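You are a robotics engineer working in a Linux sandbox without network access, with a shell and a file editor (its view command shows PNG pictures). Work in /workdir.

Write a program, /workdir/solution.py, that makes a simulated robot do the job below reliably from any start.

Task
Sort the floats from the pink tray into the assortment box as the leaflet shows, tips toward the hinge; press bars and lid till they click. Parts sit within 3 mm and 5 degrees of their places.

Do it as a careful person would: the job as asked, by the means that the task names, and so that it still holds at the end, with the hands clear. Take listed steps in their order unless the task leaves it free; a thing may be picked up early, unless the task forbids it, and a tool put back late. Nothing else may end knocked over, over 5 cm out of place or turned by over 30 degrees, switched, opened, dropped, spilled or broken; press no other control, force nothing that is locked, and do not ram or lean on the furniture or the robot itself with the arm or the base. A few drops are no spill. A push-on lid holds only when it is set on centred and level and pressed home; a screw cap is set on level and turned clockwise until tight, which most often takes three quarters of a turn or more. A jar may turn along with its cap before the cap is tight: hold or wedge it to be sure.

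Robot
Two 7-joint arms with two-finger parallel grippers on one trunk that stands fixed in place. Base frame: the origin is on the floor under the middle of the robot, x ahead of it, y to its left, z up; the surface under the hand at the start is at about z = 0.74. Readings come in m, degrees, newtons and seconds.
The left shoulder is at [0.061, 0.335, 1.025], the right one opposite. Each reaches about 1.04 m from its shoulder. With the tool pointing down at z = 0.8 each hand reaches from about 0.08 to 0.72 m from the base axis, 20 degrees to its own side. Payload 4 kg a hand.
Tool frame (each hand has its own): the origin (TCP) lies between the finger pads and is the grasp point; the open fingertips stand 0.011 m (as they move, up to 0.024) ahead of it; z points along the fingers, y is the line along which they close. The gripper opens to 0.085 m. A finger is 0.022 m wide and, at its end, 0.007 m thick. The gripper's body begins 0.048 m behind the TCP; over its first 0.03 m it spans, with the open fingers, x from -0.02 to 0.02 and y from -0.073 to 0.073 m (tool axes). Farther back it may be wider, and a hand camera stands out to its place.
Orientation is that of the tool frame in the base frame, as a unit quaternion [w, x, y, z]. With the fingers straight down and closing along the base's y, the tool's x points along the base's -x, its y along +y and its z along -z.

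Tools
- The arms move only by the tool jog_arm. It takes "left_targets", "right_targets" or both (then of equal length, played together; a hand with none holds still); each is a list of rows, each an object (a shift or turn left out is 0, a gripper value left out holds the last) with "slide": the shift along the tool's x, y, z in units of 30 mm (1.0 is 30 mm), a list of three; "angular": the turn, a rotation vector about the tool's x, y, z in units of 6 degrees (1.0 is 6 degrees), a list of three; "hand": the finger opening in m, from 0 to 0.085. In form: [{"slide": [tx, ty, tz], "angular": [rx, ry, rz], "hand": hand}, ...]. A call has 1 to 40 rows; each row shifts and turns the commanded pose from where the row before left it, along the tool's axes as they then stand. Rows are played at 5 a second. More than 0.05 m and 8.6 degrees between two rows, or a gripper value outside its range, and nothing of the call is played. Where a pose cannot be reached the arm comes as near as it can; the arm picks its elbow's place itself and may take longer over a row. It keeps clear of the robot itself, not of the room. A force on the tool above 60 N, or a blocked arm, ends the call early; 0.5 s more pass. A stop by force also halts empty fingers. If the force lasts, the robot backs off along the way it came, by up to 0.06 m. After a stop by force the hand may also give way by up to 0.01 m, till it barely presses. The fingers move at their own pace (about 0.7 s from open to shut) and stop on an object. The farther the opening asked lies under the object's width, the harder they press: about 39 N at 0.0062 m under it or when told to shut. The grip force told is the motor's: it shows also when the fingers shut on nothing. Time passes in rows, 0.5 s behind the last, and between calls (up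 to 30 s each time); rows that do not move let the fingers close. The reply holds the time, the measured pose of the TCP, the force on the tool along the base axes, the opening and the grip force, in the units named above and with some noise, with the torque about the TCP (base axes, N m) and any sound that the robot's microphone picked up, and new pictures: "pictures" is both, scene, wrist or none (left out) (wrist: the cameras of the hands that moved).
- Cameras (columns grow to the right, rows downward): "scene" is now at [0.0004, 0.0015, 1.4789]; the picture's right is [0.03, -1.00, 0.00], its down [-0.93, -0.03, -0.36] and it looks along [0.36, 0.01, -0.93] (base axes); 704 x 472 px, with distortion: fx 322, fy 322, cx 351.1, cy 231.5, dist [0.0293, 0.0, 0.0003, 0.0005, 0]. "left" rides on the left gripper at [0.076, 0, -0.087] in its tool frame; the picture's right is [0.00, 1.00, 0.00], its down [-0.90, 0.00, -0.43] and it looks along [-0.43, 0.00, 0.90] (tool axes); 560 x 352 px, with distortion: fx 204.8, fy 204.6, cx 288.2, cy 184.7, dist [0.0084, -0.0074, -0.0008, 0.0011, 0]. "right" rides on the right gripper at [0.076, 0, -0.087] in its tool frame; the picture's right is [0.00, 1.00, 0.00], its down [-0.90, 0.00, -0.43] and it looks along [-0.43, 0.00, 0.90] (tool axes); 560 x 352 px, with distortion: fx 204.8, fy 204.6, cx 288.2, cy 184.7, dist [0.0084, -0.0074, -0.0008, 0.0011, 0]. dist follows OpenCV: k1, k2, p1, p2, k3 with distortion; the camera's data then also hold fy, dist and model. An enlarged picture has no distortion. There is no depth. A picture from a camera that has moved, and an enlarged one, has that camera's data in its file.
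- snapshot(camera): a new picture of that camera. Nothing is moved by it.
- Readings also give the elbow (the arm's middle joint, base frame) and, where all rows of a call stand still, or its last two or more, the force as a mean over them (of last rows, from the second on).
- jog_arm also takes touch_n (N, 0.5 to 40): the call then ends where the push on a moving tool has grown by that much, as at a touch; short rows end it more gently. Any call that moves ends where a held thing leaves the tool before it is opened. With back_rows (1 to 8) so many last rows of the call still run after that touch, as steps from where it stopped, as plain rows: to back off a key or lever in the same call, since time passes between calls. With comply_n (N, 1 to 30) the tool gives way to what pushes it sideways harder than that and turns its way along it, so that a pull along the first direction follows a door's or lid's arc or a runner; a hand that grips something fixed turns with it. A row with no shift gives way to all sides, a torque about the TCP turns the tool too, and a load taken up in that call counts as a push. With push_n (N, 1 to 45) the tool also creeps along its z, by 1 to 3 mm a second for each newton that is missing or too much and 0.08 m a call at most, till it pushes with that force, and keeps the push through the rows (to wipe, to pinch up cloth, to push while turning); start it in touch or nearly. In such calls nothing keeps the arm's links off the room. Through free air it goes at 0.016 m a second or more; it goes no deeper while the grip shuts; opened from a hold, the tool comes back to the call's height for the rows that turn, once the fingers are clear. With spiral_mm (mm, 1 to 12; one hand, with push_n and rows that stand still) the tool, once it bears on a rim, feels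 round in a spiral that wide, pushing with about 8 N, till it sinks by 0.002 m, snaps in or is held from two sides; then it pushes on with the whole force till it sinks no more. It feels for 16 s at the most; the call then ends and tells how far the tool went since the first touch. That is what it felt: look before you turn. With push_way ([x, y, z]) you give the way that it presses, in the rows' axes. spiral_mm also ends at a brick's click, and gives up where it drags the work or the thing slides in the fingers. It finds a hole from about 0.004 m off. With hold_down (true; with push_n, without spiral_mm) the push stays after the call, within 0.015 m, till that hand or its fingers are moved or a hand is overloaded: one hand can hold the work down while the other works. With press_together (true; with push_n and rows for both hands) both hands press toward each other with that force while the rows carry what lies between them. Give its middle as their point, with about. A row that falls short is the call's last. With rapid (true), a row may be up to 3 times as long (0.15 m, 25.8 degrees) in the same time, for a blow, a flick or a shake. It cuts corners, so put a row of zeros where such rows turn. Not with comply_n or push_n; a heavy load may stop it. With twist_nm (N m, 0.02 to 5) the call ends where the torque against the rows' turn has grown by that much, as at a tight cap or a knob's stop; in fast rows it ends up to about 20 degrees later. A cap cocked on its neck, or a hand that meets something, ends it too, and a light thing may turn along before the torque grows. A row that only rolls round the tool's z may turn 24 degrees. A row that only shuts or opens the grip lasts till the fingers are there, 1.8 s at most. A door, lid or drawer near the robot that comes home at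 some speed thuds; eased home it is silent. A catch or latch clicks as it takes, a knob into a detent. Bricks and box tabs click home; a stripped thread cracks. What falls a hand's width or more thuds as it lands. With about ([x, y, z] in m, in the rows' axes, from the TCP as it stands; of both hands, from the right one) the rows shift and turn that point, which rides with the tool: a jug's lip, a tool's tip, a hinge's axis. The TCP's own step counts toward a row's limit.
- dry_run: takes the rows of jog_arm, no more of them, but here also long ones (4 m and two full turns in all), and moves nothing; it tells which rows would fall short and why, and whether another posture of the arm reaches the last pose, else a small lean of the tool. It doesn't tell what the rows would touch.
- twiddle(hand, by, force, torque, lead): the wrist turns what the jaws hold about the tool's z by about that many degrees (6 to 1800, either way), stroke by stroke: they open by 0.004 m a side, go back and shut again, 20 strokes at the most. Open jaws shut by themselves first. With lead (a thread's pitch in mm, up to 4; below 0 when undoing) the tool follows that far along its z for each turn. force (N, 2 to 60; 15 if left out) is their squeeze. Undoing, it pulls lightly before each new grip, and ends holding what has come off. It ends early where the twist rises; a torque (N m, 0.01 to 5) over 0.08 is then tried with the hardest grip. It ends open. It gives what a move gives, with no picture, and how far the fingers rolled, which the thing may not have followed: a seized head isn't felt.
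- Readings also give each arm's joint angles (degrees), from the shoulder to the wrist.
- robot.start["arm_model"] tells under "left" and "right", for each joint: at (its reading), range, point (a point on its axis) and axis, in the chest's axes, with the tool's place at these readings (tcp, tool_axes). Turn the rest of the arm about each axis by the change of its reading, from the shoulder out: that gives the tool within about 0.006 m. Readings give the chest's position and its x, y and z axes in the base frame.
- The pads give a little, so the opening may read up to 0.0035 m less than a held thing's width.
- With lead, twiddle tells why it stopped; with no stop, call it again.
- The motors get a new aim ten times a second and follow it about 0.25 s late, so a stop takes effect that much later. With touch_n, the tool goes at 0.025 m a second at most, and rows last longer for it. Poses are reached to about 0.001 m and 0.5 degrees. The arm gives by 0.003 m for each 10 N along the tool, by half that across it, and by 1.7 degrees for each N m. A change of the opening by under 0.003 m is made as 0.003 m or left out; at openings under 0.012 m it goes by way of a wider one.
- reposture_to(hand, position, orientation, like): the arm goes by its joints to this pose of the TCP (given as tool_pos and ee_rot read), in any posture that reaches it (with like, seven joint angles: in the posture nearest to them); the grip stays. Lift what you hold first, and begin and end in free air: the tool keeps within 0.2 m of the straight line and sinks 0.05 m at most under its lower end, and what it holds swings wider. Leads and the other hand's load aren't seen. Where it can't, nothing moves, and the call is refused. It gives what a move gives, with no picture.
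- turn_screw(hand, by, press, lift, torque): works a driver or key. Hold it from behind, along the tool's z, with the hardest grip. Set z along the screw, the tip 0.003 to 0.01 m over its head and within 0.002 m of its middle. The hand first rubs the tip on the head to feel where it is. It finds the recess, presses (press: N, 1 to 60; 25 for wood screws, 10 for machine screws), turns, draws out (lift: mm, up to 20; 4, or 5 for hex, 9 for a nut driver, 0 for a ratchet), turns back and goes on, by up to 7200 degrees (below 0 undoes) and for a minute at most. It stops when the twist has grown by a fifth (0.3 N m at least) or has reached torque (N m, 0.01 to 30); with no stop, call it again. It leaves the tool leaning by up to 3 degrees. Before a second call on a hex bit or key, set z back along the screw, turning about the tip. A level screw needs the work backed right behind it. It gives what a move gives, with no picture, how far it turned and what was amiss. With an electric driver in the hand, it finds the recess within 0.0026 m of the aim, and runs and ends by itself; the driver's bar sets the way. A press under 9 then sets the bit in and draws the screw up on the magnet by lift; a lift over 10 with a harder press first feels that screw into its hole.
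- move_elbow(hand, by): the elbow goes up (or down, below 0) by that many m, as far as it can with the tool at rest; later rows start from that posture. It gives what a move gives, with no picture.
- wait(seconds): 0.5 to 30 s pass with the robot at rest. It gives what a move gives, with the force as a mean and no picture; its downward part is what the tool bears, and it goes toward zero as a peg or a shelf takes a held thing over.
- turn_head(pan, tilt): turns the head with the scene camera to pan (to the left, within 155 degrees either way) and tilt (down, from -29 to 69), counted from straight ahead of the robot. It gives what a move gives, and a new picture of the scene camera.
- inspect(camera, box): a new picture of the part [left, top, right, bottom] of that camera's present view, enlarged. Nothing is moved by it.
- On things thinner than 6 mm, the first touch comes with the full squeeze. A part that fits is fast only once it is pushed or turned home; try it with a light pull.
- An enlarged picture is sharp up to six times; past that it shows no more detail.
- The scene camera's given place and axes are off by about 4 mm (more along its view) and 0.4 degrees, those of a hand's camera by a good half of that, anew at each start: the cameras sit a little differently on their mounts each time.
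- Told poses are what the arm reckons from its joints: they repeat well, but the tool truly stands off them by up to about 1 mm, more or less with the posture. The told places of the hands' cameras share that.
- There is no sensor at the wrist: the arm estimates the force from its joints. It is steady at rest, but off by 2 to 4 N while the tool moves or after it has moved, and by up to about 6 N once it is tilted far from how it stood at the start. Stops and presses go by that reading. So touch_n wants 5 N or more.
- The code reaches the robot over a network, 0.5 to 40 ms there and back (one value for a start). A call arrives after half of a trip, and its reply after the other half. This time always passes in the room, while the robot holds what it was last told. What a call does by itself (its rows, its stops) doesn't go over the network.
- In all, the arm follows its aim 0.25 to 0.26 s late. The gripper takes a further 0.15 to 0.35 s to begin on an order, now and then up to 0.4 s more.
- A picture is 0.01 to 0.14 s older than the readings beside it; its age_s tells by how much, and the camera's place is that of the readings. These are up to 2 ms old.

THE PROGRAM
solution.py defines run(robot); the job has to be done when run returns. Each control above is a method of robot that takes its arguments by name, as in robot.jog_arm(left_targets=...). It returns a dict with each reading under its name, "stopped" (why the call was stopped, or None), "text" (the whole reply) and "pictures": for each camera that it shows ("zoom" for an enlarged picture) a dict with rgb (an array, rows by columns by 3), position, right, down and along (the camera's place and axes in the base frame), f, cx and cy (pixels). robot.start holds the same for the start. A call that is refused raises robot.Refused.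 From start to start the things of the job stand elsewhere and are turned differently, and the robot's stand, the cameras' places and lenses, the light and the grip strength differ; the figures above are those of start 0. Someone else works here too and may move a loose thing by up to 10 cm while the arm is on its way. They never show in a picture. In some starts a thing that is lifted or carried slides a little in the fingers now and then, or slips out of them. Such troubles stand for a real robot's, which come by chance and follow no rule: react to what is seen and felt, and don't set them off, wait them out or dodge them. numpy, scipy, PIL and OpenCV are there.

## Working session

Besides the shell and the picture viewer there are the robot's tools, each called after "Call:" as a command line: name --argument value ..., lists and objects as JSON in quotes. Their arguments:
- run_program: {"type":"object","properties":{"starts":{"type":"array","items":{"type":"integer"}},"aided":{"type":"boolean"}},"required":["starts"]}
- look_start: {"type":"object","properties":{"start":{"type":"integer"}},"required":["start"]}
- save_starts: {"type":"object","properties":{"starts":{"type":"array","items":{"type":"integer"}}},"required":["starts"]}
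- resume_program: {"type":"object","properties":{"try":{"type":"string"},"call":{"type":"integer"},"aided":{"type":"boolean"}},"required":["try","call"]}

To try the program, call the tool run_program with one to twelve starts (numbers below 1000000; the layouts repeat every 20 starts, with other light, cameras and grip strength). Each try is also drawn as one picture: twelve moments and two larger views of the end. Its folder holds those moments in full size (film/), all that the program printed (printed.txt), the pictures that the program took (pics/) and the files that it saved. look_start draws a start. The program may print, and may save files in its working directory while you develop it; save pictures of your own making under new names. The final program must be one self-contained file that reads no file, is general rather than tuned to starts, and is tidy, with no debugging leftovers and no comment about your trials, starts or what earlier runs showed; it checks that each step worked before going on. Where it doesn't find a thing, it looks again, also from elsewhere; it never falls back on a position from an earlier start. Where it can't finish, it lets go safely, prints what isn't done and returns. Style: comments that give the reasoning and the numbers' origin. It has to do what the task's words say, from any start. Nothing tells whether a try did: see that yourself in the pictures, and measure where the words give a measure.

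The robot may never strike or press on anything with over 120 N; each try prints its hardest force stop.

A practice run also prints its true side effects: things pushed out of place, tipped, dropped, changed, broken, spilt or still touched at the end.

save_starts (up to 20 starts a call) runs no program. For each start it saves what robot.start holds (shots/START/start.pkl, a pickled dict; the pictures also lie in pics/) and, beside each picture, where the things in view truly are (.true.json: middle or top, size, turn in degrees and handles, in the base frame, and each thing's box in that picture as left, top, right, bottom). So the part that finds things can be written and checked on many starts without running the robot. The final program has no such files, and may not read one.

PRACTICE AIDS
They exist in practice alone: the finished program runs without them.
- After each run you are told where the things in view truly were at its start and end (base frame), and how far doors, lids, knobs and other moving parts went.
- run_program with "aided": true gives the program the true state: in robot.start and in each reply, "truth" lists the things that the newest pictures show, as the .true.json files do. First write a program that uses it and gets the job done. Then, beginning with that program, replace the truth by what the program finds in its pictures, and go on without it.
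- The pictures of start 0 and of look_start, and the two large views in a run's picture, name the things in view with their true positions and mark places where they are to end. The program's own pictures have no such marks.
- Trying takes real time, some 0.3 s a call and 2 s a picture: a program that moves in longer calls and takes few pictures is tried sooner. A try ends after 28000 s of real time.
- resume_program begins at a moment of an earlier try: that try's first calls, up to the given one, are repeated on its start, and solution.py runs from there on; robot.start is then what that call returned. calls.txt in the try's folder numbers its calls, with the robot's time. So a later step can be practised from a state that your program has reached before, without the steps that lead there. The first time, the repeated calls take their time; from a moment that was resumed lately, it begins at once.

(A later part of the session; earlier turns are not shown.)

View /workdir/pics/end044.png

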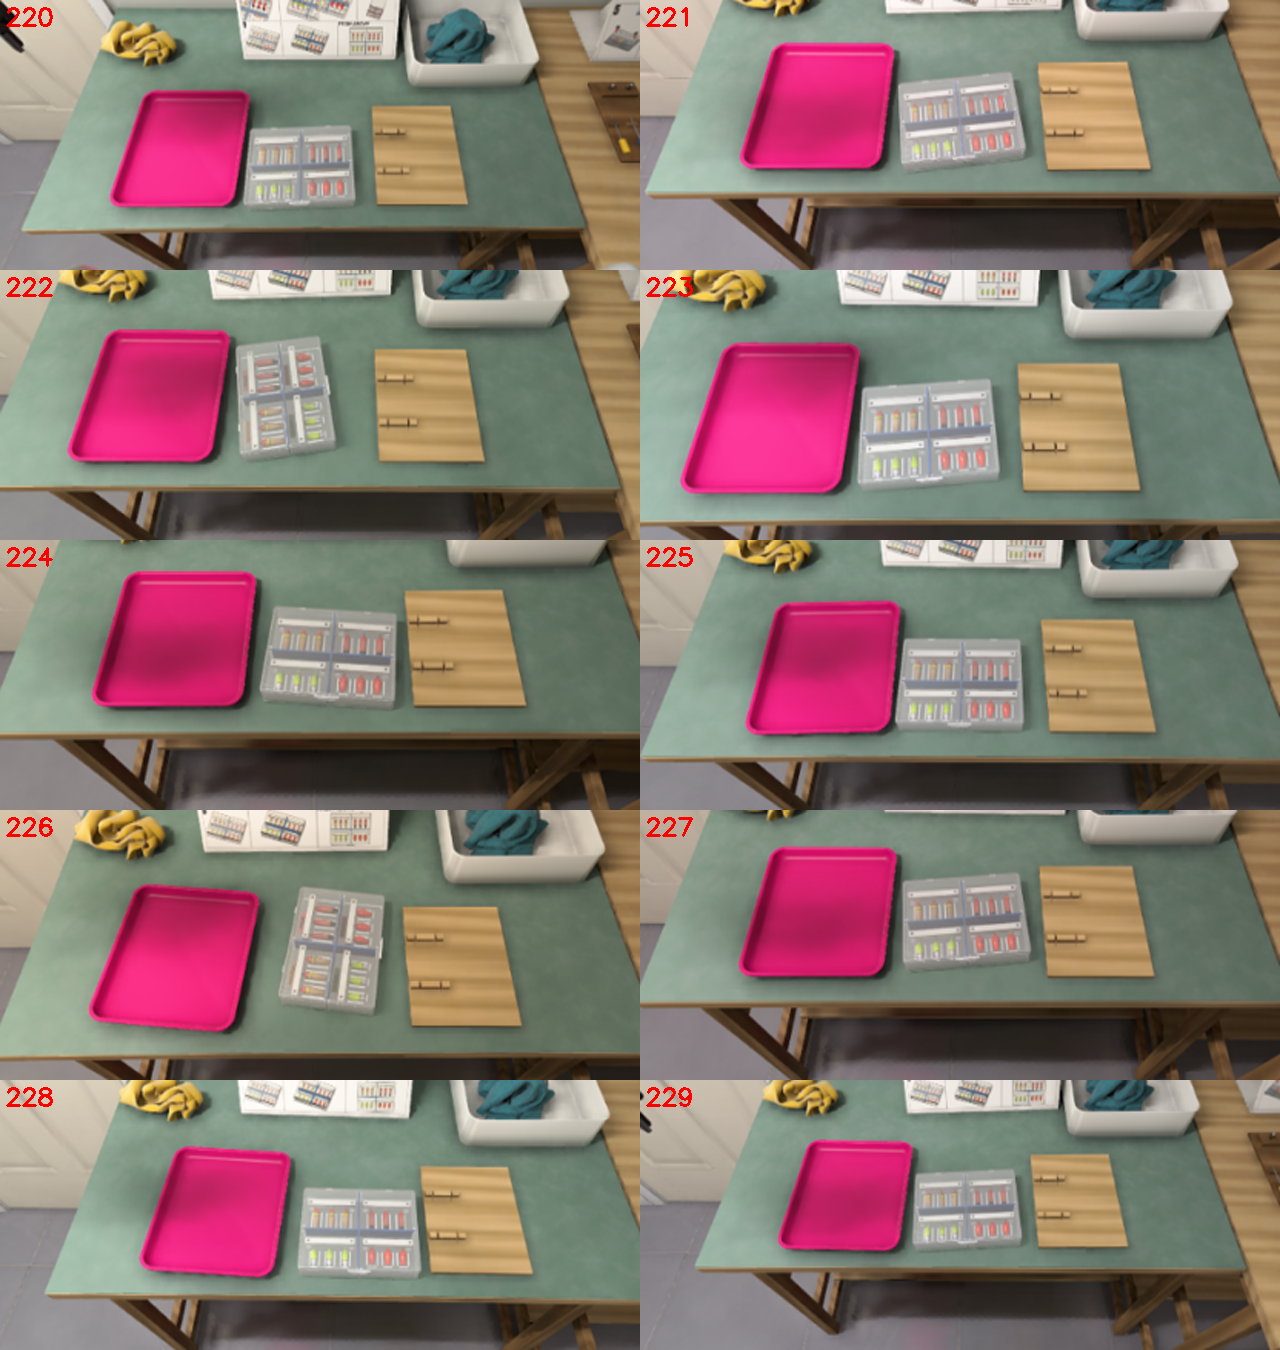

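Call:
run_program --starts '[230,231,232,233,234,235,236,237,238,239]'

```text
start 230: the program ran to its end; ended at 1774 s after 965 calls; force stops 0; side effects: none; picture: runs/045_start230/film.png
truly, at the start (base frame, m): assortment box middle [0.456, 0.007, 0.757], turned -5.0 degrees; big wooden float middle [0.558, 0.181, 0.751], turned -9.0 degrees; big wooden float middle [0.562, 0.291, 0.751], turned 10.0 degrees; big wooden float middle [0.385, 0.188, 0.751], turned -171.0 degrees; big pink float middle [0.559, 0.236, 0.75], turned 168.0 degrees; big pink float middle [0.564, 0.346, 0.75], turned -9.0 degrees; big pink float middle [0.388, 0.243, 0.75], turned 5.0 degrees; big lime float middle [0.478, 0.349, 0.751], turned 175.0 degrees; big lime float middle [0.39, 0.298, 0.751], turned 176.0 degrees; big lime float middle [0.391, 0.353, 0.751], turned -18.0 degrees; big orange float middle [0.474, 0.295, 0.753], turned -5.0 degrees; big orange float middle [0.47, 0.185, 0.753], turned -15.0 degrees; big orange float middle [0.472, 0.239, 0.753], turned 12.0 degrees; long divider middle [0.472, -0.195, 0.761], turned 0.0 degrees; short divider middle [0.472, -0.235, 0.761], turned 0.0 degrees; keeper bar middle [0.463, -0.489, 0.746], turned 170.0 degrees
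truly, at the end (base frame, m): assortment box middle [0.457, 0.007, 0.757], turned -5.0 degrees; big wooden float middle [0.434, 0.048, 0.75], turned 84.0 degrees; big wooden float middle [0.371, 0.053, 0.75], turned 86.0 degrees; big wooden float middle [0.403, 0.052, 0.75], turned 84.0 degrees; big pink float middle [0.487, 0.042, 0.749], turned 85.0 degrees; big pink float middle [0.519, 0.04, 0.749], turned 85.0 degrees; big pink float middle [0.551, 0.036, 0.749], turned 85.0 degrees; big lime float middle [0.396, -0.031, 0.75], turned 86.0 degrees; big lime float middle [0.427, -0.034, 0.75], turned 87.0 degrees; big lime float middle [0.364, -0.028, 0.75], turned 86.0 degrees; big orange float middle [0.48, -0.037, 0.752], turned 82.0 degrees; big orange float middle [0.476, 0.35, 0.753], turned -2.0 degrees; big orange float middle [0.476, 0.369, 0.753], turned 15.0 degrees; long divider middle [0.458, 0.007, 0.756], turned -5.0 degrees; short divider middle [0.458, 0.007, 0.756], turned -95.0 degrees; keeper bar middle [0.463, -0.489, 0.746], turned 170.0 degrees
Trying again: the long divider does not go down into its place.
Trying again: the short divider has slipped from the fingers.
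Trying again: the fingers have not caught the orange float.
Trying again: the wooden float is no longer where it was.
Trying again: no loose wooden float is to be seen.
Trying again: the wooden float is no longer where it was.
Trying again: the wooden float is no longer where it was.
Trying again: the wooden float is no longer where it was.
Trying again: the wooden float is no longer where it was.
Trying again: the wooden float is no longer where it was.
Trying again: the wooden float is no longer where it was.
Trying again: the wooden float is no longer where it was.
Trying again: the wooden float is no longer where it was.
Trying again: the wooden float is no longer where it was.
Trying again: the wooden float is no longer where it was.
Trying again: the wooden float is no longer where it was.
Trying again: the wooden float is no longer where it was.
Giving up: a step keeps failing.
Not done: wooden float, wooden float, wooden float, pink float, pink float, pink float, lime float, lime float, lime float, orange float, orange float, keeper bar, keeper bar, keeper bar, keeper bar, lid

start 231: the program ran to its end; ended at 1052 s after 630 calls; force stops 0; side effects: none; picture: runs/045_start231/film.png
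truly, at the start (base frame, m): assortment box middle [0.326, 0.073, 0.757], turned -84.0 degrees; big wooden float middle [0.475, 0.281, 0.751], turned -8.0 degrees; big wooden float middle [0.477, 0.391, 0.751], turned 12.0 degrees; big wooden float middle [0.302, 0.284, 0.751], turned -170.0 degrees; big pink float middle [0.475, 0.336, 0.75], turned 169.0 degrees; big pink float middle [0.478, 0.446, 0.75], turned -8.0 degrees; big pink float middle [0.304, 0.339, 0.75], turned 6.0 degrees; big lime float middle [0.392, 0.447, 0.751], turned 176.0 degrees; big lime float middle [0.305, 0.394, 0.751], turned 177.0 degrees; big lime float middle [0.305, 0.449, 0.751], turned -17.0 degrees; big orange float middle [0.389, 0.392, 0.753], turned -4.0 degrees; big orange float middle [0.387, 0.283, 0.753], turned -14.0 degrees; big orange float middle [0.404, 0.336, 0.753], turned 40.0 degrees; long divider middle [0.372, -0.095, 0.761], turned 0.0 degrees; short divider middle [0.372, -0.135, 0.761], turned 0.0 degrees; keeper bar middle [0.309, -0.323, 0.746], turned 158.0 degrees
truly, at the end (base frame, m): assortment box middle [0.326, 0.075, 0.757], turned -84.0 degrees; big wooden float middle [0.362, 0.106, 0.75], turned 7.0 degrees; big wooden float middle [0.355, 0.169, 0.75], turned 4.0 degrees; big wooden float middle [0.359, 0.138, 0.75], turned 7.0 degrees; big pink float middle [0.366, 0.052, 0.749], turned 6.0 degrees; big pink float middle [0.37, 0.021, 0.749], turned 5.0 degrees; big pink float middle [0.373, -0.011, 0.749], turned 7.0 degrees; big lime float middle [0.277, 0.128, 0.75], turned 7.0 degrees; big lime float middle [0.279, 0.097, 0.75], turned 6.0 degrees; big lime float middle [0.275, 0.159, 0.75], turned 6.0 degrees; big orange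 float middle [0.292, -0.018, 0.752], turned 6.0 degrees; big orange float middle [0.29, 0.013, 0.752], turned 6.0 degrees; big orange float middle [0.287, 0.044, 0.752], turned 6.0 degrees; long divider middle [0.326, 0.076, 0.756], turned -84.0 degrees; short divider middle [0.326, 0.075, 0.756], turned 6.0 degrees; keeper bar middle [0.307, 0.014, 0.763], turned 96.0 degrees
Trying again: the keeper bar is no longer where it was.
The box is filled and shut.

start 232: the program ran to its end; ended at 954 s after 563 calls; force stops 0; side effects: none; picture: runs/045_start232/film.png
truly, at the start (base frame, m): assortment box middle [0.453, -0.001, 0.757], turned -88.0 degrees; big wooden float middle [0.573, 0.182, 0.751], turned -7.0 degrees; big wooden float middle [0.573, 0.293, 0.751], turned 13.0 degrees; big wooden float middle [0.401, 0.182, 0.751], turned -169.0 degrees; big pink float middle [0.573, 0.238, 0.75], turned 170.0 degrees; big pink float middle [0.573, 0.347, 0.75], turned -7.0 degrees; big pink float middle [0.401, 0.238, 0.75], turned 7.0 degrees; big lime float middle [0.488, 0.347, 0.751], turned 177.0 degrees; big lime float middle [0.402, 0.292, 0.751], turned 178.0 degrees; big lime float middle [0.4, 0.348, 0.751], turned -16.0 degrees; big orange float middle [0.485, 0.293, 0.753], turned -3.0 degrees; big orange float middle [0.485, 0.183, 0.753], turned -13.0 degrees; big orange float middle [0.485, 0.237, 0.753], turned 14.0 degrees; long divider middle [0.472, -0.195, 0.761], turned 0.0 degrees; short divider middle [0.472, -0.235, 0.761], turned 0.0 degrees; keeper bar middle [0.459, -0.415, 0.746], turned -163.0 degrees
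truly, at the end (base frame, m): assortment box middle [0.456, 0.002, 0.757], turned -88.0 degrees; big wooden float middle [0.494, 0.03, 0.75], turned 1.0 degrees; big wooden float middle [0.492, 0.092, 0.75], turned 2.0 degrees; big wooden float middle [0.493, 0.061, 0.75], turned 3.0 degrees; big pink float middle [0.494, -0.024, 0.749], turned 2.0 degrees; big pink float middle [0.496, -0.055, 0.749], turned 1.0 degrees; big pink float middle [0.496, -0.087, 0.749], turned 1.0 degrees; big lime float middle [0.409, 0.058, 0.75], turned 2.0 degrees; big lime float middle [0.411, 0.028, 0.75], turned 5.0 degrees; big lime float middle [0.409, 0.091, 0.75], turned 2.0 degrees; big orange float middle [0.416, -0.026, 0.752], turned 3.0 degrees; big orange float middle [0.416, -0.058, 0.752], turned 0.0 degrees; big orange float middle [0.416, -0.089, 0.752], turned 1.0 degrees; long divider middle [0.456, 0.003, 0.756], turned 92.0 degrees; short divider middle [0.456, 0.002, 0.756], turned 2.0 degrees; keeper bar middle [0.516, 0.062, 0.763], turned 92.0 degrees
The box is filled and shut.

start 233: the program ran to its end; ended at 1377 s after 796 calls; force stops 0; side effects: none; picture: runs/045_start233/film.png
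truly, at the start (base frame, m): assortment box middle [0.485, 0.049, 0.757], turned -2.0 degrees; big wooden float middle [0.623, 0.232, 0.751], turned -7.0 degrees; big wooden float middle [0.623, 0.343, 0.751], turned 13.0 degrees; big wooden float middle [0.451, 0.232, 0.751], turned -169.0 degrees; big pink float middle [0.623, 0.288, 0.75], turned 170.0 degrees; big pink float middle [0.623, 0.397, 0.75], turned -7.0 degrees; big pink float middle [0.451, 0.288, 0.75], turned 7.0 degrees; big lime float middle [0.538, 0.397, 0.751], turned 177.0 degrees; big lime float middle [0.452, 0.342, 0.751], turned 178.0 degrees; big lime float middle [0.45, 0.398, 0.751], turned -16.0 degrees; big orange float middle [0.535, 0.343, 0.753], turned -3.0 degrees; big orange float middle [0.535, 0.233, 0.753], turned -13.0 degrees; big orange float middle [0.507, 0.297, 0.753], turned -82.0 degrees; long divider middle [0.522, -0.145, 0.761], turned 0.0 degrees; short divider middle [0.522, -0.185, 0.761], turned 0.0 degrees; keeper bar middle [0.4, -0.322, 0.754], turned 87.0 degrees
truly, at the end (base frame, m): assortment box middle [0.489, 0.051, 0.757], turned -1.0 degrees; big wooden float middle [0.462, 0.09, 0.75], turned 89.0 degrees; big wooden float middle [0.4, 0.092, 0.75], turned 88.0 degrees; big wooden float middle [0.431, 0.092, 0.75], turned 88.0 degrees; big pink float middle [0.517, 0.088, 0.749], turned 88.0 degrees; big pink float middle [0.548, 0.089, 0.749], turned 89.0 degrees; big pink float middle [0.58, 0.088, 0.749], turned 89.0 degrees; big lime float middle [0.43, 0.008, 0.75], turned 90.0 degrees; big lime float middle [0.461, 0.007, 0.75], turned 90.0 degrees; big lime float middle [0.398, 0.008, 0.75], turned 91.0 degrees; big orange float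 middle [0.577, 0.008, 0.752], turned 92.0 degrees; big orange float middle [0.548, 0.007, 0.752], turned 87.0 degrees; big orange float middle [0.515, 0.008, 0.752], turned 90.0 degrees; long divider middle [0.489, 0.052, 0.756], turned -1.0 degrees; short divider middle [0.489, 0.053, 0.756], turned 89.0 degrees; keeper bar middle [0.547, 0.025, 0.763], turned 179.0 degrees
Trying again: the short divider does not go down into its place.
The box is filled and shut.

start 234: the program ran to its end; ended at 994 s after 598 calls; force stops 0; side effects: none; picture: runs/045_start234/film.png
truly, at the start (base frame, m): assortment box middle [0.331, 0.045, 0.757], turned -89.0 degrees; big wooden float middle [0.473, 0.232, 0.751], turned -7.0 degrees; big wooden float middle [0.473, 0.343, 0.751], turned 13.0 degrees; big wooden float middle [0.301, 0.232, 0.751], turned -169.0 degrees; big pink float middle [0.473, 0.288, 0.75], turned 170.0 degrees; big pink float middle [0.473, 0.397, 0.75], turned -7.0 degrees; big pink float middle [0.301, 0.288, 0.75], turned 7.0 degrees; big lime float middle [0.388, 0.397, 0.751], turned 177.0 degrees; big lime float middle [0.302, 0.342, 0.751], turned 178.0 degrees; big lime float middle [0.3, 0.398, 0.751], turned -16.0 degrees; big orange float middle [0.385, 0.343, 0.753], turned -3.0 degrees; big orange float middle [0.385, 0.233, 0.753], turned -13.0 degrees; big orange float middle [0.385, 0.287, 0.753], turned 14.0 degrees; long divider middle [0.372, -0.145, 0.761], turned 0.0 degrees; short divider middle [0.372, -0.185, 0.761], turned 0.0 degrees; keeper bar middle [0.261, -0.353, 0.746], turned 161.0 degrees
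truly, at the end (base frame, m): assortment box middle [0.335, 0.047, 0.757], turned -88.0 degrees; big wooden float middle [0.374, 0.075, 0.75], turned 2.0 degrees; big wooden float middle [0.372, 0.138, 0.75], turned 1.0 degrees; big wooden float middle [0.373, 0.107, 0.75], turned 1.0 degrees; big pink float middle [0.373, 0.021, 0.749], turned 1.0 degrees; big pink float middle [0.374, -0.01, 0.749], turned 2.0 degrees; big pink float middle [0.376, -0.041, 0.749], turned 2.0 degrees; big lime float middle [0.289, 0.136, 0.75], turned 1.0 degrees; big lime float middle [0.291, 0.072, 0.75], turned 1.0 degrees; big lime float middle [0.29, 0.104, 0.75], turned 3.0 degrees; big orange float middle [0.294, -0.012, 0.752], turned 1.0 degrees; big orange float middle [0.293, 0.019, 0.752], turned -1.0 degrees; big orange float middle [0.296, -0.045, 0.752], turned -1.0 degrees; long divider middle [0.336, 0.047, 0.756], turned -88.0 degrees; short divider middle [0.336, 0.047, 0.756], turned 2.0 degrees; keeper bar middle [0.312, -0.012, 0.763], turned 92.0 degrees
The box is filled and shut.

start 235: the program ran to its end; ended at 1156 s after 692 calls; force stops 0; side effects: none; picture: runs/045_start235/film.png
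truly, at the start (base frame, m): assortment box middle [0.536, -0.012, 0.757], turned -17.0 degrees; big wooden float middle [0.623, 0.183, 0.751], turned -7.0 degrees; big wooden float middle [0.623, 0.293, 0.751], turned 13.0 degrees; big wooden float middle [0.45, 0.183, 0.751], turned -169.0 degrees; big pink float middle [0.623, 0.238, 0.75], turned 170.0 degrees; big pink float middle [0.623, 0.348, 0.75], turned -7.0 degrees; big pink float middle [0.451, 0.238, 0.75], turned 7.0 degrees; big lime float middle [0.538, 0.348, 0.751], turned 177.0 degrees; big lime float middle [0.452, 0.293, 0.751], turned 178.0 degrees; big lime float middle [0.45, 0.348, 0.751], turned -16.0 degrees; big orange float middle [0.503, 0.286, 0.753], turned 85.0 degrees; big orange float middle [0.535, 0.183, 0.753], turned -13.0 degrees; big orange float middle [0.535, 0.237, 0.753], turned 14.0 degrees; long divider middle [0.522, -0.195, 0.761], turned 0.0 degrees; short divider middle [0.522, -0.235, 0.761], turned 0.0 degrees; keeper bar middle [0.529, -0.392, 0.75], turned -161.0 degrees
truly, at the end (base frame, m): assortment box middle [0.544, -0.005, 0.757], turned -18.0 degrees; big wooden float middle [0.53, 0.039, 0.75], turned 74.0 degrees; big wooden float middle [0.47, 0.058, 0.75], turned 73.0 degrees; big wooden float middle [0.5, 0.049, 0.75], turned 72.0 degrees; big pink float middle [0.582, 0.022, 0.749], turned 73.0 degrees; big pink float middle [0.64, 0.002, 0.749], turned 73.0 degrees; big pink float middle [0.611, 0.013, 0.749], turned 72.0 degrees; big lime float middle [0.475, -0.03, 0.75], turned 73.0 degrees; big lime float middle [0.505, -0.04, 0.75], turned 74.0 degrees; big lime float middle [0.445, -0.021, 0.75], turned 71.0 degrees; big orange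 float middle [0.557, -0.054, 0.752], turned 73.0 degrees; big orange float middle [0.616, -0.072, 0.752], turned 75.0 degrees; big orange float middle [0.586, -0.063, 0.752], turned 75.0 degrees; long divider middle [0.544, -0.005, 0.756], turned -18.0 degrees; short divider middle [0.544, -0.005, 0.756], turned 72.0 degrees; keeper bar middle [0.481, -0.011, 0.763], turned 162.0 degrees
Trying again: the long divider does not go down into its place.
Trying again: the keeper bar is no longer where it was.
The box is filled and shut.

start 236: the program ran to its end; ended at 1107 s after 660 calls; force stops 0; side effects: none; picture: runs/045_start236/film.png
truly, at the start (base frame, m): assortment box middle [0.43, 0.029, 0.757], turned -83.0 degrees; big wooden float middle [0.573, 0.233, 0.751], turned -7.0 degrees; big wooden float middle [0.573, 0.343, 0.751], turned 13.0 degrees; big wooden float middle [0.4, 0.233, 0.751], turned -169.0 degrees; big pink float middle [0.573, 0.288, 0.75], turned 170.0 degrees; big pink float middle [0.573, 0.398, 0.75], turned -7.0 degrees; big pink float middle [0.401, 0.288, 0.75], turned 7.0 degrees; big lime float middle [0.488, 0.398, 0.751], turned 177.0 degrees; big lime float middle [0.402, 0.343, 0.751], turned 178.0 degrees; big lime float middle [0.4, 0.398, 0.751], turned -16.0 degrees; big orange float middle [0.501, 0.339, 0.753], turned -106.0 degrees; big orange float middle [0.485, 0.233, 0.753], turned -13.0 degrees; big orange float middle [0.485, 0.287, 0.753], turned 14.0 degrees; long divider middle [0.472, -0.145, 0.761], turned 0.0 degrees; short divider middle [0.472, -0.185, 0.761], turned 0.0 degrees; keeper bar middle [0.449, -0.35, 0.746], turned -169.0 degrees
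truly, at the end (base frame, m): assortment box middle [0.436, 0.035, 0.757], turned -83.0 degrees; big wooden float middle [0.47, 0.097, 0.75], turned 6.0 degrees; big wooden float middle [0.466, 0.128, 0.75], turned 6.0 degrees; big wooden float middle [0.472, 0.066, 0.75], turned 8.0 degrees; big pink float middle [0.477, 0.012, 0.749], turned 7.0 degrees; big pink float middle [0.484, -0.051, 0.749], turned 6.0 degrees; big pink float middle [0.481, -0.02, 0.749], turned 6.0 degrees; big lime float middle [0.386, 0.087, 0.75], turned 7.0 degrees; big lime float middle [0.389, 0.056, 0.75], turned 6.0 degrees; big lime float middle [0.382, 0.118, 0.75], turned 8.0 degrees; big orange float middle [0.405, -0.06, 0.752], turned 4.0 degrees; big orange float middle [0.401, -0.027, 0.752], turned 6.0 degrees; big orange float middle [0.398, 0.002, 0.752], turned 7.0 degrees; long divider middle [0.437, 0.034, 0.756], turned 97.0 degrees; short divider middle [0.437, 0.034, 0.756], turned 7.0 degrees; keeper bar middle [0.491, 0.1, 0.763], turned 97.0 degrees
The box is filled and shut.

start 237: the program ran to its end; ended at 1019 s after 598 calls; force stops 0; side effects: none; picture: runs/045_start237/film.png
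truly, at the start (base frame, m): assortment box middle [0.451, 0.044, 0.757], turned -87.0 degrees; big wooden float middle [0.573, 0.232, 0.751], turned -7.0 degrees; big wooden float middle [0.573, 0.343, 0.751], turned 13.0 degrees; big wooden float middle [0.401, 0.232, 0.751], turned -169.0 degrees; big pink float middle [0.573, 0.288, 0.75], turned 170.0 degrees; big pink float middle [0.573, 0.397, 0.75], turned -7.0 degrees; big pink float middle [0.401, 0.288, 0.75], turned 7.0 degrees; big lime float middle [0.488, 0.397, 0.751], turned 177.0 degrees; big lime float middle [0.402, 0.342, 0.751], turned 178.0 degrees; big lime float middle [0.4, 0.398, 0.751], turned -16.0 degrees; big orange float middle [0.485, 0.343, 0.753], turned -3.0 degrees; big orange float middle [0.485, 0.233, 0.753], turned -13.0 degrees; big orange float middle [0.485, 0.287, 0.753], turned 14.0 degrees; long divider middle [0.472, -0.145, 0.761], turned 0.0 degrees; short divider middle [0.472, -0.185, 0.761], turned 0.0 degrees; keeper bar middle [0.377, -0.424, 0.746], turned 83.0 degrees
truly, at the end (base frame, m): assortment box middle [0.457, 0.047, 0.757], turned -86.0 degrees; big wooden float middle [0.491, 0.109, 0.75], turned 4.0 degrees; big wooden float middle [0.49, 0.14, 0.75], turned 3.0 degrees; big wooden float middle [0.495, 0.076, 0.75], turned 4.0 degrees; big pink float middle [0.498, -0.009, 0.749], turned 4.0 degrees; big pink float middle [0.495, 0.023, 0.749], turned 4.0 degrees; big pink float middle [0.499, -0.04, 0.749], turned 3.0 degrees; big lime float middle [0.409, 0.103, 0.75], turned 3.0 degrees; big lime float middle [0.411, 0.071, 0.75], turned 4.0 degrees; big lime float middle [0.407, 0.135, 0.75], turned 3.0 degrees; big orange float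 middle [0.417, 0.018, 0.752], turned 2.0 degrees; big orange float middle [0.42, -0.044, 0.752], turned 4.0 degrees; big orange float middle [0.419, -0.013, 0.752], turned 5.0 degrees; long divider middle [0.457, 0.047, 0.756], turned -86.0 degrees; short divider middle [0.458, 0.048, 0.756], turned 4.0 degrees; keeper bar middle [0.522, -0.007, 0.763], turned 94.0 degrees
The box is filled and shut.

start 238: the program ran to its end; ended at 1600 s after 931 calls; force stops 0; side effects: none; picture: runs/045_start238/film.png
truly, at the start (base frame, m): assortment box middle [0.361, -0.006, 0.757], turned -89.0 degrees; big wooden float middle [0.523, 0.182, 0.751], turned -7.0 degrees; big wooden float middle [0.523, 0.293, 0.751], turned 13.0 degrees; big wooden float middle [0.351, 0.182, 0.751], turned -169.0 degrees; big pink float middle [0.523, 0.238, 0.75], turned 170.0 degrees; big pink float middle [0.523, 0.347, 0.75], turned -7.0 degrees; big pink float middle [0.351, 0.238, 0.75], turned 7.0 degrees; big lime float middle [0.438, 0.347, 0.751], turned 177.0 degrees; big lime float middle [0.352, 0.292, 0.751], turned 178.0 degrees; big lime float middle [0.35, 0.348, 0.751], turned -16.0 degrees; big orange float middle [0.435, 0.293, 0.753], turned -3.0 degrees; big orange float middle [0.435, 0.183, 0.753], turned -13.0 degrees; big orange float middle [0.453, 0.238, 0.753], turned 108.0 degrees; long divider middle [0.42, -0.191, 0.761], turned 1.0 degrees; short divider middle [0.42, -0.231, 0.761], turned 1.0 degrees; keeper bar middle [0.524, -0.432, 0.746], turned -154.0 degrees
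truly, at the end (base frame, m): assortment box middle [0.365, -0.006, 0.757], turned -89.0 degrees; big wooden float middle [0.404, 0.022, 0.75], turned 1.0 degrees; big wooden float middle [0.402, 0.084, 0.75], turned 0.0 degrees; big wooden float middle [0.404, 0.053, 0.75], turned 1.0 degrees; big pink float middle [0.404, -0.032, 0.749], turned 0.0 degrees; big pink float middle [0.405, -0.063, 0.749], turned 1.0 degrees; big pink float middle [0.404, -0.095, 0.749], turned 1.0 degrees; big lime float middle [0.32, 0.084, 0.75], turned 1.0 degrees; big lime float middle [0.321, 0.021, 0.75], turned 1.0 degrees; big lime float middle [0.321, 0.052, 0.75], turned 2.0 degrees; big orange float middle [0.322, -0.064, 0.752], turned 1.0 degrees; big orange float middle [0.323, -0.095, 0.752], turned 1.0 degrees; big orange float middle [0.324, -0.033, 0.752], turned 0.0 degrees; long divider middle [0.366, -0.005, 0.756], turned -89.0 degrees; short divider middle [0.365, -0.005, 0.756], turned 1.0 degrees; keeper bar middle [0.339, 0.053, 0.763], turned 91.0 degrees
Trying again: the long divider does not go down into its place.
Trying again: the keeper bar has slipped from the fingers.
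Trying again: the keeper bar has not snapped onto its pins.
Trying again: the fingers have not caught the orange float.
Trying again: the keeper bar is no longer where it was.
Trying again: there was no room to take the keeper bar.
The box is filled and shut.

start 239: the program ran to its end; ended at 1042 s after 601 calls; force stops 0; side effects: none; picture: runs/045_start239/film.png
truly, at the start (base frame, m): assortment box middle [0.468, 0.03, 0.757], turned 17.0 degrees; big wooden float middle [0.573, 0.233, 0.751], turned -7.0 degrees; big wooden float middle [0.573, 0.343, 0.751], turned 13.0 degrees; big wooden float middle [0.4, 0.233, 0.751], turned -169.0 degrees; big pink float middle [0.573, 0.288, 0.75], turned 170.0 degrees; big pink float middle [0.573, 0.398, 0.75], turned -7.0 degrees; big pink float middle [0.401, 0.288, 0.75], turned 7.0 degrees; big lime float middle [0.488, 0.398, 0.751], turned 177.0 degrees; big lime float middle [0.402, 0.343, 0.751], turned 178.0 degrees; big lime float middle [0.4, 0.398, 0.751], turned -16.0 degrees; big orange float middle [0.499, 0.342, 0.753], turned -122.0 degrees; big orange float middle [0.485, 0.233, 0.753], turned -13.0 degrees; big orange float middle [0.485, 0.287, 0.753], turned 14.0 degrees; long divider middle [0.477, -0.138, 0.761], turned -3.0 degrees; short divider middle [0.475, -0.178, 0.761], turned -3.0 degrees; keeper bar middle [0.41, -0.21, 0.754], turned -6.0 degrees
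truly, at the end (base frame, m): assortment box middle [0.474, 0.034, 0.757], turned 16.0 degrees; big wooden float middle [0.438, 0.063, 0.75], turned 106.0 degrees; big wooden float middle [0.376, 0.047, 0.75], turned 106.0 degrees; big wooden float middle [0.406, 0.055, 0.75], turned 105.0 degrees; big pink float middle [0.489, 0.079, 0.749], turned 106.0 degrees; big pink float middle [0.52, 0.087, 0.749], turned 106.0 degrees; big pink float middle [0.549, 0.095, 0.749], turned 107.0 degrees; big lime float middle [0.431, -0.024, 0.75], turned 106.0 degrees; big lime float middle [0.46, -0.016, 0.75], turned 106.0 degrees; big lime float middle [0.399, -0.034, 0.75], turned 108.0 degrees; big orange float middle [0.571, 0.019, 0.752], turned 107.0 degrees; big orange float middle [0.511, 0.002, 0.752], turned 108.0 degrees; big orange float middle [0.541, 0.009, 0.752], turned 107.0 degrees; long divider middle [0.473, 0.035, 0.756], turned 16.0 degrees; short divider middle [0.474, 0.035, 0.756], turned 106.0 degrees; keeper bar middle [0.425, -0.006, 0.763], turned -164.0 degrees
The box is filled and shut.
```

View /workdir/runs/045_start230/film.png

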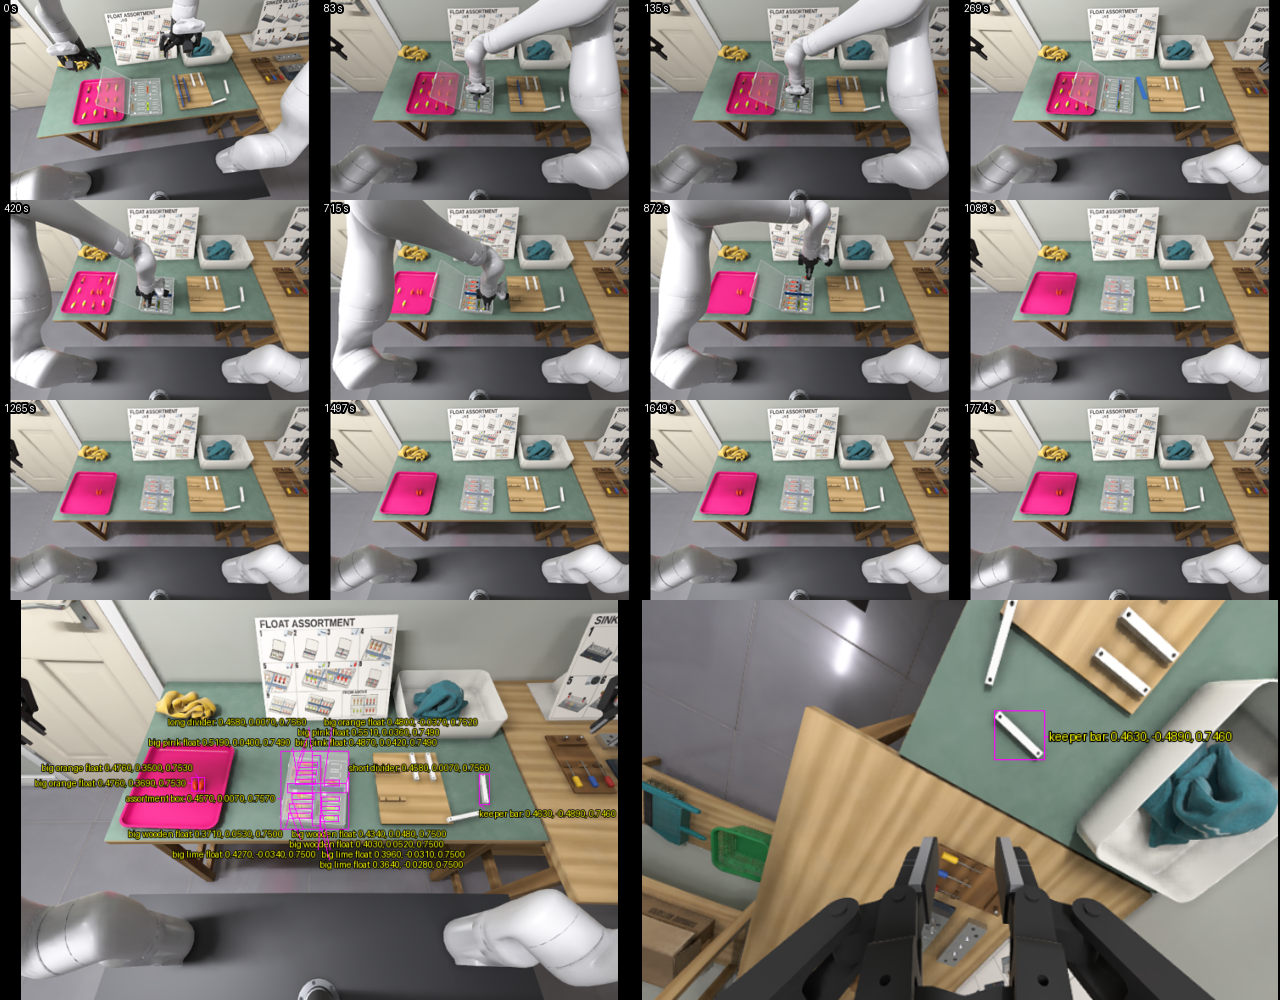

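```bash
cd /workdir && cp -r src old/src_045 && ls runs/045_start230/pics | grep png | wc -l && ls runs/045_start230/pics | grep png | tr '\n' ' ' | head -c 5000; echo; cat dev/u.py; cat dev/hook.py
```

```text
244
000_left.png 000_right.png 000_scene.png 002_zoom.png 006_zoom.png 007_scene.png 008_zoom.png 009_zoom.png 010_zoom.png 012_zoom.png 021_zoom.png 028_zoom.png 031_scene.png 032_zoom.png 033_zoom.png 034_zoom.png 037_zoom.png 039_zoom.png 048_zoom.png 049_zoom.png 1002_zoom.png 1007_scene.png 1008_zoom.png 1009_zoom.png 1010_zoom.png 1014_zoom.png 1019_zoom.png 134_zoom.png 139_zoom.png 142_zoom.png 145_zoom.png 153_zoom.png 154_zoom.png 174_zoom.png 176_zoom.png 185_zoom.png 189_zoom.png 191_scene.png 192_zoom.png 193_zoom.png 194_zoom.png 196_zoom.png 198_zoom.png 209_zoom.png 224_zoom.png 225_zoom.png 238_zoom.png 242_zoom.png 250_zoom.png 252_zoom.png 255_zoom.png 267_zoom.png 268_zoom.png 279_zoom.png 283_zoom.png 286_zoom.png 293_zoom.png 294_zoom.png 307_zoom.png 310_zoom.png 312_zoom.png 322_zoom.png 323_zoom.png 335_zoom.png 338_zoom.png 340_zoom.png 352_zoom.png 353_zoom.png 365_zoom.png 370_zoom.png 373_zoom.png 384_zoom.png 385_zoom.png 399_zoom.png 404_zoom.png 406_zoom.png 418_zoom.png 419_zoom.png 430_zoom.png 436_zoom.png 438_zoom.png 447_zoom.png 448_zoom.png 462_zoom.png 467_zoom.png 469_zoom.png 478_zoom.png 479_zoom.png 490_zoom.png 496_zoom.png 500_scene.png 501_zoom.png 502_zoom.png 503_zoom.png 507_zoom.png 509_zoom.png 518_zoom.png 519_zoom.png 529_zoom.png 535_zoom.png 537_zoom.png 549_zoom.png 550_zoom.png 562_zoom.png 566_zoom.png 571_zoom.png 577_zoom.png 591_zoom.png 593_zoom.png 595_zoom.png 597_zoom.png 602_zoom.png 606_scene.png 607_zoom.png 608_zoom.png 609_zoom.png 613_zoom.png 617_zoom.png 620_zoom.png 622_zoom.png 625_zoom.png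 630_zoom.png 634_scene.png 635_zoom.png 636_zoom.png 637_zoom.png 641_zoom.png 643_zoom.png 645_zoom.png 648_zoom.png 650_zoom.png 652_zoom.png 656_zoom.png 661_zoom.png 669_zoom.png 671_zoom.png 673_zoom.png 675_zoom.png 677_zoom.png 679_zoom.png 684_zoom.png 688_scene.png 689_zoom.png 690_zoom.png 691_zoom.png 695_zoom.png 699_zoom.png 702_zoom.png 706_zoom.png 711_zoom.png 716_scene.png 717_zoom.png 718_zoom.png 719_zoom.png 723_zoom.png 725_zoom.png 728_zoom.png 733_zoom.png 738_zoom.png 740_zoom.png 745_zoom.png 749_scene.png 750_zoom.png 751_zoom.png 752_zoom.png 756_zoom.png 760_zoom.png 764_zoom.png 768_zoom.png 773_zoom.png 778_zoom.png 780_zoom.png 786_zoom.png 791_scene.png 792_zoom.png 793_zoom.png 794_zoom.png 798_zoom.png 802_zoom.png 805_zoom.png 807_zoom.png 812_zoom.png 815_scene.png 816_zoom.png 817_zoom.png 818_zoom.png 820_zoom.png 825_zoom.png 830_zoom.png 832_zoom.png 837_zoom.png 842_scene.png 843_zoom.png 844_zoom.png 845_zoom.png 847_zoom.png 852_zoom.png 857_zoom.png 859_zoom.png 864_zoom.png 869_scene.png 870_zoom.png 871_zoom.png 872_zoom.png 876_zoom.png 881_zoom.png 886_zoom.png 888_zoom.png 893_zoom.png 898_scene.png 899_zoom.png 900_zoom.png 901_zoom.png 905_zoom.png 910_zoom.png 915_zoom.png 917_zoom.png 922_zoom.png 927_scene.png 928_zoom.png 929_zoom.png 930_zoom.png 934_zoom.png 938_zoom.png 941_zoom.png 943_zoom.png 948_zoom.png 953_scene.png 954_zoom.png 955_zoom.png 956_zoom.png 960_zoom.png 965_zoom.png 970_zoom.png 972_zoom.png 977_zoom.png 980_scene.png 981_zoom.png 982_zoom.png 983_zoom.png 987_zoom.png 991_zoom.png 994_zoom.png 997_zoom.png 
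import sys;sys.tracebacklimit=-3 if 0 else 3
import sys,pickle,glob,re,time
sys.path.insert(0,'/workdir/dev')
from lib import *
np.set_printoptions(suppress=True,precision=2,linewidth=170)
def load(f):
    d=pickle.load(open(f,'rb')); v=View.__new__(View)
    if 'png' in d: d['rgb']=cv2.imdecode(d.pop('png'),1)
    v.rgb=d.pop('rgb').astype(np.float32); v.told=Pose(*d.pop('told')); v.pose=Pose(*d.pop('pose')); v.size=np.array(v.rgb.shape[1::-1])
    for k,x in d.items(): setattr(v,k,Pose(*x[1:]) if isinstance(x,tuple) and len(x)==3 and isinstance(x[0],str) and x[0]=='P' else x)
    if '/007_' in f:
        v.centre=v.centre-0.5
        if hasattr(v,'tool'):
            v.mount=Pose(np.array([75.75,0,-87])*MM,rot([-19.99,-19.99,88.36])); v.tool=Pose(v.tool.p,v.told.R@v.mount.R.T); v.told=v.pose=v.tool@v.mount
    if re.search(r'/0(09|10|11|12)_',f) and hasattr(v,'tool') and v.pose.p[2]<1.3: v.pose=v.pose@Pose(np.array([0,.38,-1.93])*MM)
    return v
def num(f): return int(re.search(r'start(\d+)',f).group(1))
def files(p): return sorted(glob.glob('/workdir/runs/'+p),key=lambda f:(num(f),f))
def sheet(ims,cols,sc=1,out='a',names=None):
    ims=[np.clip(i,0,255).astype(np.uint8) for i in ims]; ims=[np.dstack([i]*3) if i.ndim==2 else i for i in ims]
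    h=max(i.shape[0] for i in ims);w=max(i.shape[1] for i in ims);o=[]
    for n,i in enumerate(ims):
        c=np.zeros((h,w,3),np.uint8);c[:i.shape[0],:i.shape[1]]=i
        c=cv2.resize(c,None,fx=sc,fy=sc,interpolation=cv2.INTER_CUBIC if sc>1 else cv2.INTER_AREA)
        if names: cv2.putText(c,str(names[n]),(3,13),0,0.5,(0,255,255),1)
        o.append(c)
    while len(o)%cols:o.append(o[0]*0)
    cv2.imwrite('/workdir/pics/%s.png'%out,np.vstack([np.hstack(o[r:r+cols]) for r in range(0,len(o),cols)])[...,::-1])
def draw(im,v,pts,col=(0,255,0),closed=True,dots=False):
    q=np.round(np.clip(v.project(pts),-5000,5000)*16).astype(np.int32)
    if dots:
        for a in q: cv2.circle(im,tuple(int(k) for k in a),12,col,-1,cv2.LINE_AA,4)
    else: cv2.polylines(im,[q],closed,col,1,cv2.LINE_AA,4)
def big(v,s):
    import copy; w=copy.copy(v); w.focal=v.focal*s; w.centre=(v.centre+.5)*s-.5
    return cv2.resize(v.rgb.astype(np.uint8),None,fx=s,fy=s,interpolation=cv2.INTER_CUBIC),w
def L(run,n): return load(glob.glob('/workdir/runs/%s/v%03d_*.pkl'%(run,n))[0])
def P(p): return '(%s|%s)'%(' '.join('%.1f'%v for v in p.p/MM),' '.join('%.1f'%v for v in rotvec(p.R)))
def show(v,things,s=1.5):
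    im,w=big(v,s)
    for (part,pose,*_),col in zip(things,[(0,255,0),(255,255,0),(0,255,255)]*20):
        if isinstance(part,Block):
            draw(im,w,pose(part.silhouette(pose.inv()(v.pose.p)).points),col,dots=True)
        else:
            p,n,sg=part.skin(pose.inv()(v.pose.p)); draw(im,w,pose(p[sg==-1]),col,dots=True)
    return im
def pic(run,n):
    import json; f='/workdir/runs/%s/pics/%03d_zoom'%(run,n); d=json.load(open(f+'.json')); d['rgb']=cv2.imread(f+'.png')[...,::-1]
    v=View(d); v.tool=v.pose@MOUNT.inv(); return v


import pickle as _pk, sys as _sys, time as _time, builtins as _b
_n=[0]; _truth=[None]; _J=[None]; _log=open('log.txt','w',buffering=1); _t0=_time.time()
def print(*a,**k):
    _b.print(*a,file=_log)
    if str(a[0]).startswith(('Trying','Giving','Not done','The ')): _b.print(*a)
np.set_printoptions(suppress=True,precision=1,linewidth=170)
def P(p): return '(%s|%s)'%(' '.join('%.1f'%v for v in p.p/MM),' '.join('%.1f'%v for v in rotvec(p.R)))
def T(t): return '%s%s %s %.2f'%(t.part.name if t.part else 'box','' if getattr(t.part,'fallen',1) else '*',P(t.pose),t.score)
def dump(name,view,**kw):
    _n[0]+=1; name='v%03d_%s'%(_n[0],name); view.name=name
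    d=dict(png=cv2.imencode('.png',view.rgb.clip(0,255).astype(np.uint8))[1],told=(view.pose.p,view.pose.R),pose=(view.pose.p,view.pose.R),focal=view.focal,centre=view.centre,truth=_truth[0])
    if hasattr(view,'tool'): kw['tool']=view.tool
    if _J[0].bench.box: kw['box']=_J[0].bench.box
    for k,v in kw.items(): d[k]=('P',v.p,v.R) if isinstance(v,Pose) else v
    _pk.dump(d,open(name+'.pkl','wb')); print('  view',name)
_calls=[0]
class _R:
    def __init__(s,r): s.r=r; s.start=r.start; s.Refused=r.Refused
    def __getattr__(s,k):
        def f(**a):
            _calls[0]+=1; r=getattr(s.r,k)(**a)
            if r.get('truth') and r.get('pictures'): _truth[0]=r['truth']
            if k=='inspect' and a['camera']=='scene': dump('scene',View(r['pictures']['zoom']))
            if k=='move_elbow': print('   elbow',r[a['hand']+'_joint angles'],r[a['hand']+'_tool_pos'],r['t'])
            return r
        return f
_jog=Arm.jog
def _j(self,rows,**o):
    try: return _jog(self,rows,**o)
    finally:
        r=self.reply
        print('   jog#%d'%_calls[0],self.side[0],len(rows),o or '','t%.0f'%r['t'],self.pose.p/MM,'y%.0f'%self.pose.yaw,'w%.1f'%(self.width/MM),'g%.0f'%self.read('finger_force'),'F',self.read('contact_force'),'j',self.joints[[0,1,2,6]].astype(int),(r.get('stopped') or '').replace('the force on the tool changed by as much as was asked; the commanded pose now lies on the row\'s line, as far along as the tool got','touch'),r.get('heard') or '')
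Arm.jog=_j
_look=Arm.look
def _l(self,pts):
    v=_look(self,pts); dump(_sys._getframe(1).f_code.co_name,v,held=self.held if self.part else None,part=self.part and self.part.name,width=self.width); return v
Arm.look=_l
def _wrap(owner,name,after,before=None):
    f=owner[name] if isinstance(owner,dict) else getattr(owner,name)
    def g(*a,**k):
        s=before(*a) if before else None
        r=f(*a,**k)
        if after: after(r,s,*a)
        return r
    if isinstance(owner,dict): owner[name]=g
    else: setattr(owner,name,g)
def _true(t):
    c=[q for q in _truth[0] or [] if (t.part.name if t.part else 'box') in q['name']]
    if not c: return ''
    q=min(c,key=lambda q:norm(np.array(q['centre'])-t.pose.p)); return 'err %s %.0f'%((t.pose.p-q['centre'])/MM,wrap(t.pose.yaw-q['yaw'],180))
def _fit(r,s,*a):
    c=_sys._getframe(2).f_code.co_name
    if c in('pick','measure_load'): print('  fit',c,T(r),'d',P(a[2].inv()@r.pose),_true(r))
    if c=='check_side':
        e=a[2].inv()@r.pose; x=''
        if _truth[0] and any(r.part.name in q['name'] for q in _truth[0]) and any('box' in q['name'] for q in _truth[0]):
            b=[q for q in _truth[0] if 'box' in q['name']][0]; q=min([q for q in _truth[0] if r.part.name in q['name']],key=lambda q:norm(np.array(q['centre'])-r.pose.p))
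            x='true '+P((level((*b['centre'][:2],FLOOR),_J[0].bench.box.yaw)@_J[0].bench.box.inv()@a[2]).inv()@level(q['centre'],q['yaw']))
        print('   chk',r.part.name,P(e),'%.2f'%r.score,x)
_wrap(Float,'fit',_fit); _wrap(Block,'fit',_fit)
_wrap(globals(),'fit_box',lambda r,s,*a:print('  fit_box',T(r),_true(r)))
_wrap(globals(),'find_tray',lambda r,s,*a:print('  tray',r and P(r)))
_wrap(Arm,'calibrate',lambda r,s,a:print('  calib',a.side,'%.2f'%r[0],P(MOUNT.inv()@r[1])))
_wrap(Bench,'note',lambda r,s,b,things,*a:[print('   seen','+' if any(t is q for q in r) else '-',T(t),_true(t)) for t in things if t.score>.42])
_wrap(Bench,'plan_grasp',lambda r,s,b,a,t,*x:_sys._getframe(2).f_code.co_name=='pick' and print('  grasp',r and (P(r.tool),round(r.opening/MM),r.firm,round(r.cost,1))))
_wrap(Bench,'plan_drag',lambda r,s,*a:print('  dragplan',r and (P(r[0]),r[1]/MM)))
_wrap(Job,'press',lambda r,s,*a:print('  press',r[0],'%.1f'%(r[1]/MM)))
_wrap(Job,'measure_load',lambda r,s,j,a:print('  load',P(a.held),'change',P(s.inv()@a.held)),lambda j,a:a.held)
for _k in ('install','close_lid','return_tray','draw_tray','clear_tray','hand_over','put_back','find_box','insert','check_box','drag','make_room'):
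    _wrap(Job,_k,None,lambda j,*a,_k=_k:print('==' if _k in('install','close_lid','return_tray') else ' -',_k,*[('%d %s'%(PLACES.index(x),x.part.name) if isinstance(x,Place) else x/MM if isinstance(x,np.ndarray) else '') for x in a],'#%d real %.0f'%(_calls[0],_time.time()-_t0)))
_init=Job.__init__
def _i(self,robot): _J[0]=self; _init(self,_R(robot))
Job.__init__=_i
_finish=Job.finish
def _f(self):
    _finish(self)
    r=self.robot.snapshot(camera='scene')
    if r.get('truth'): _pk.dump(r['truth'],open('end.pkl','wb'))
Job.finish=_f
```

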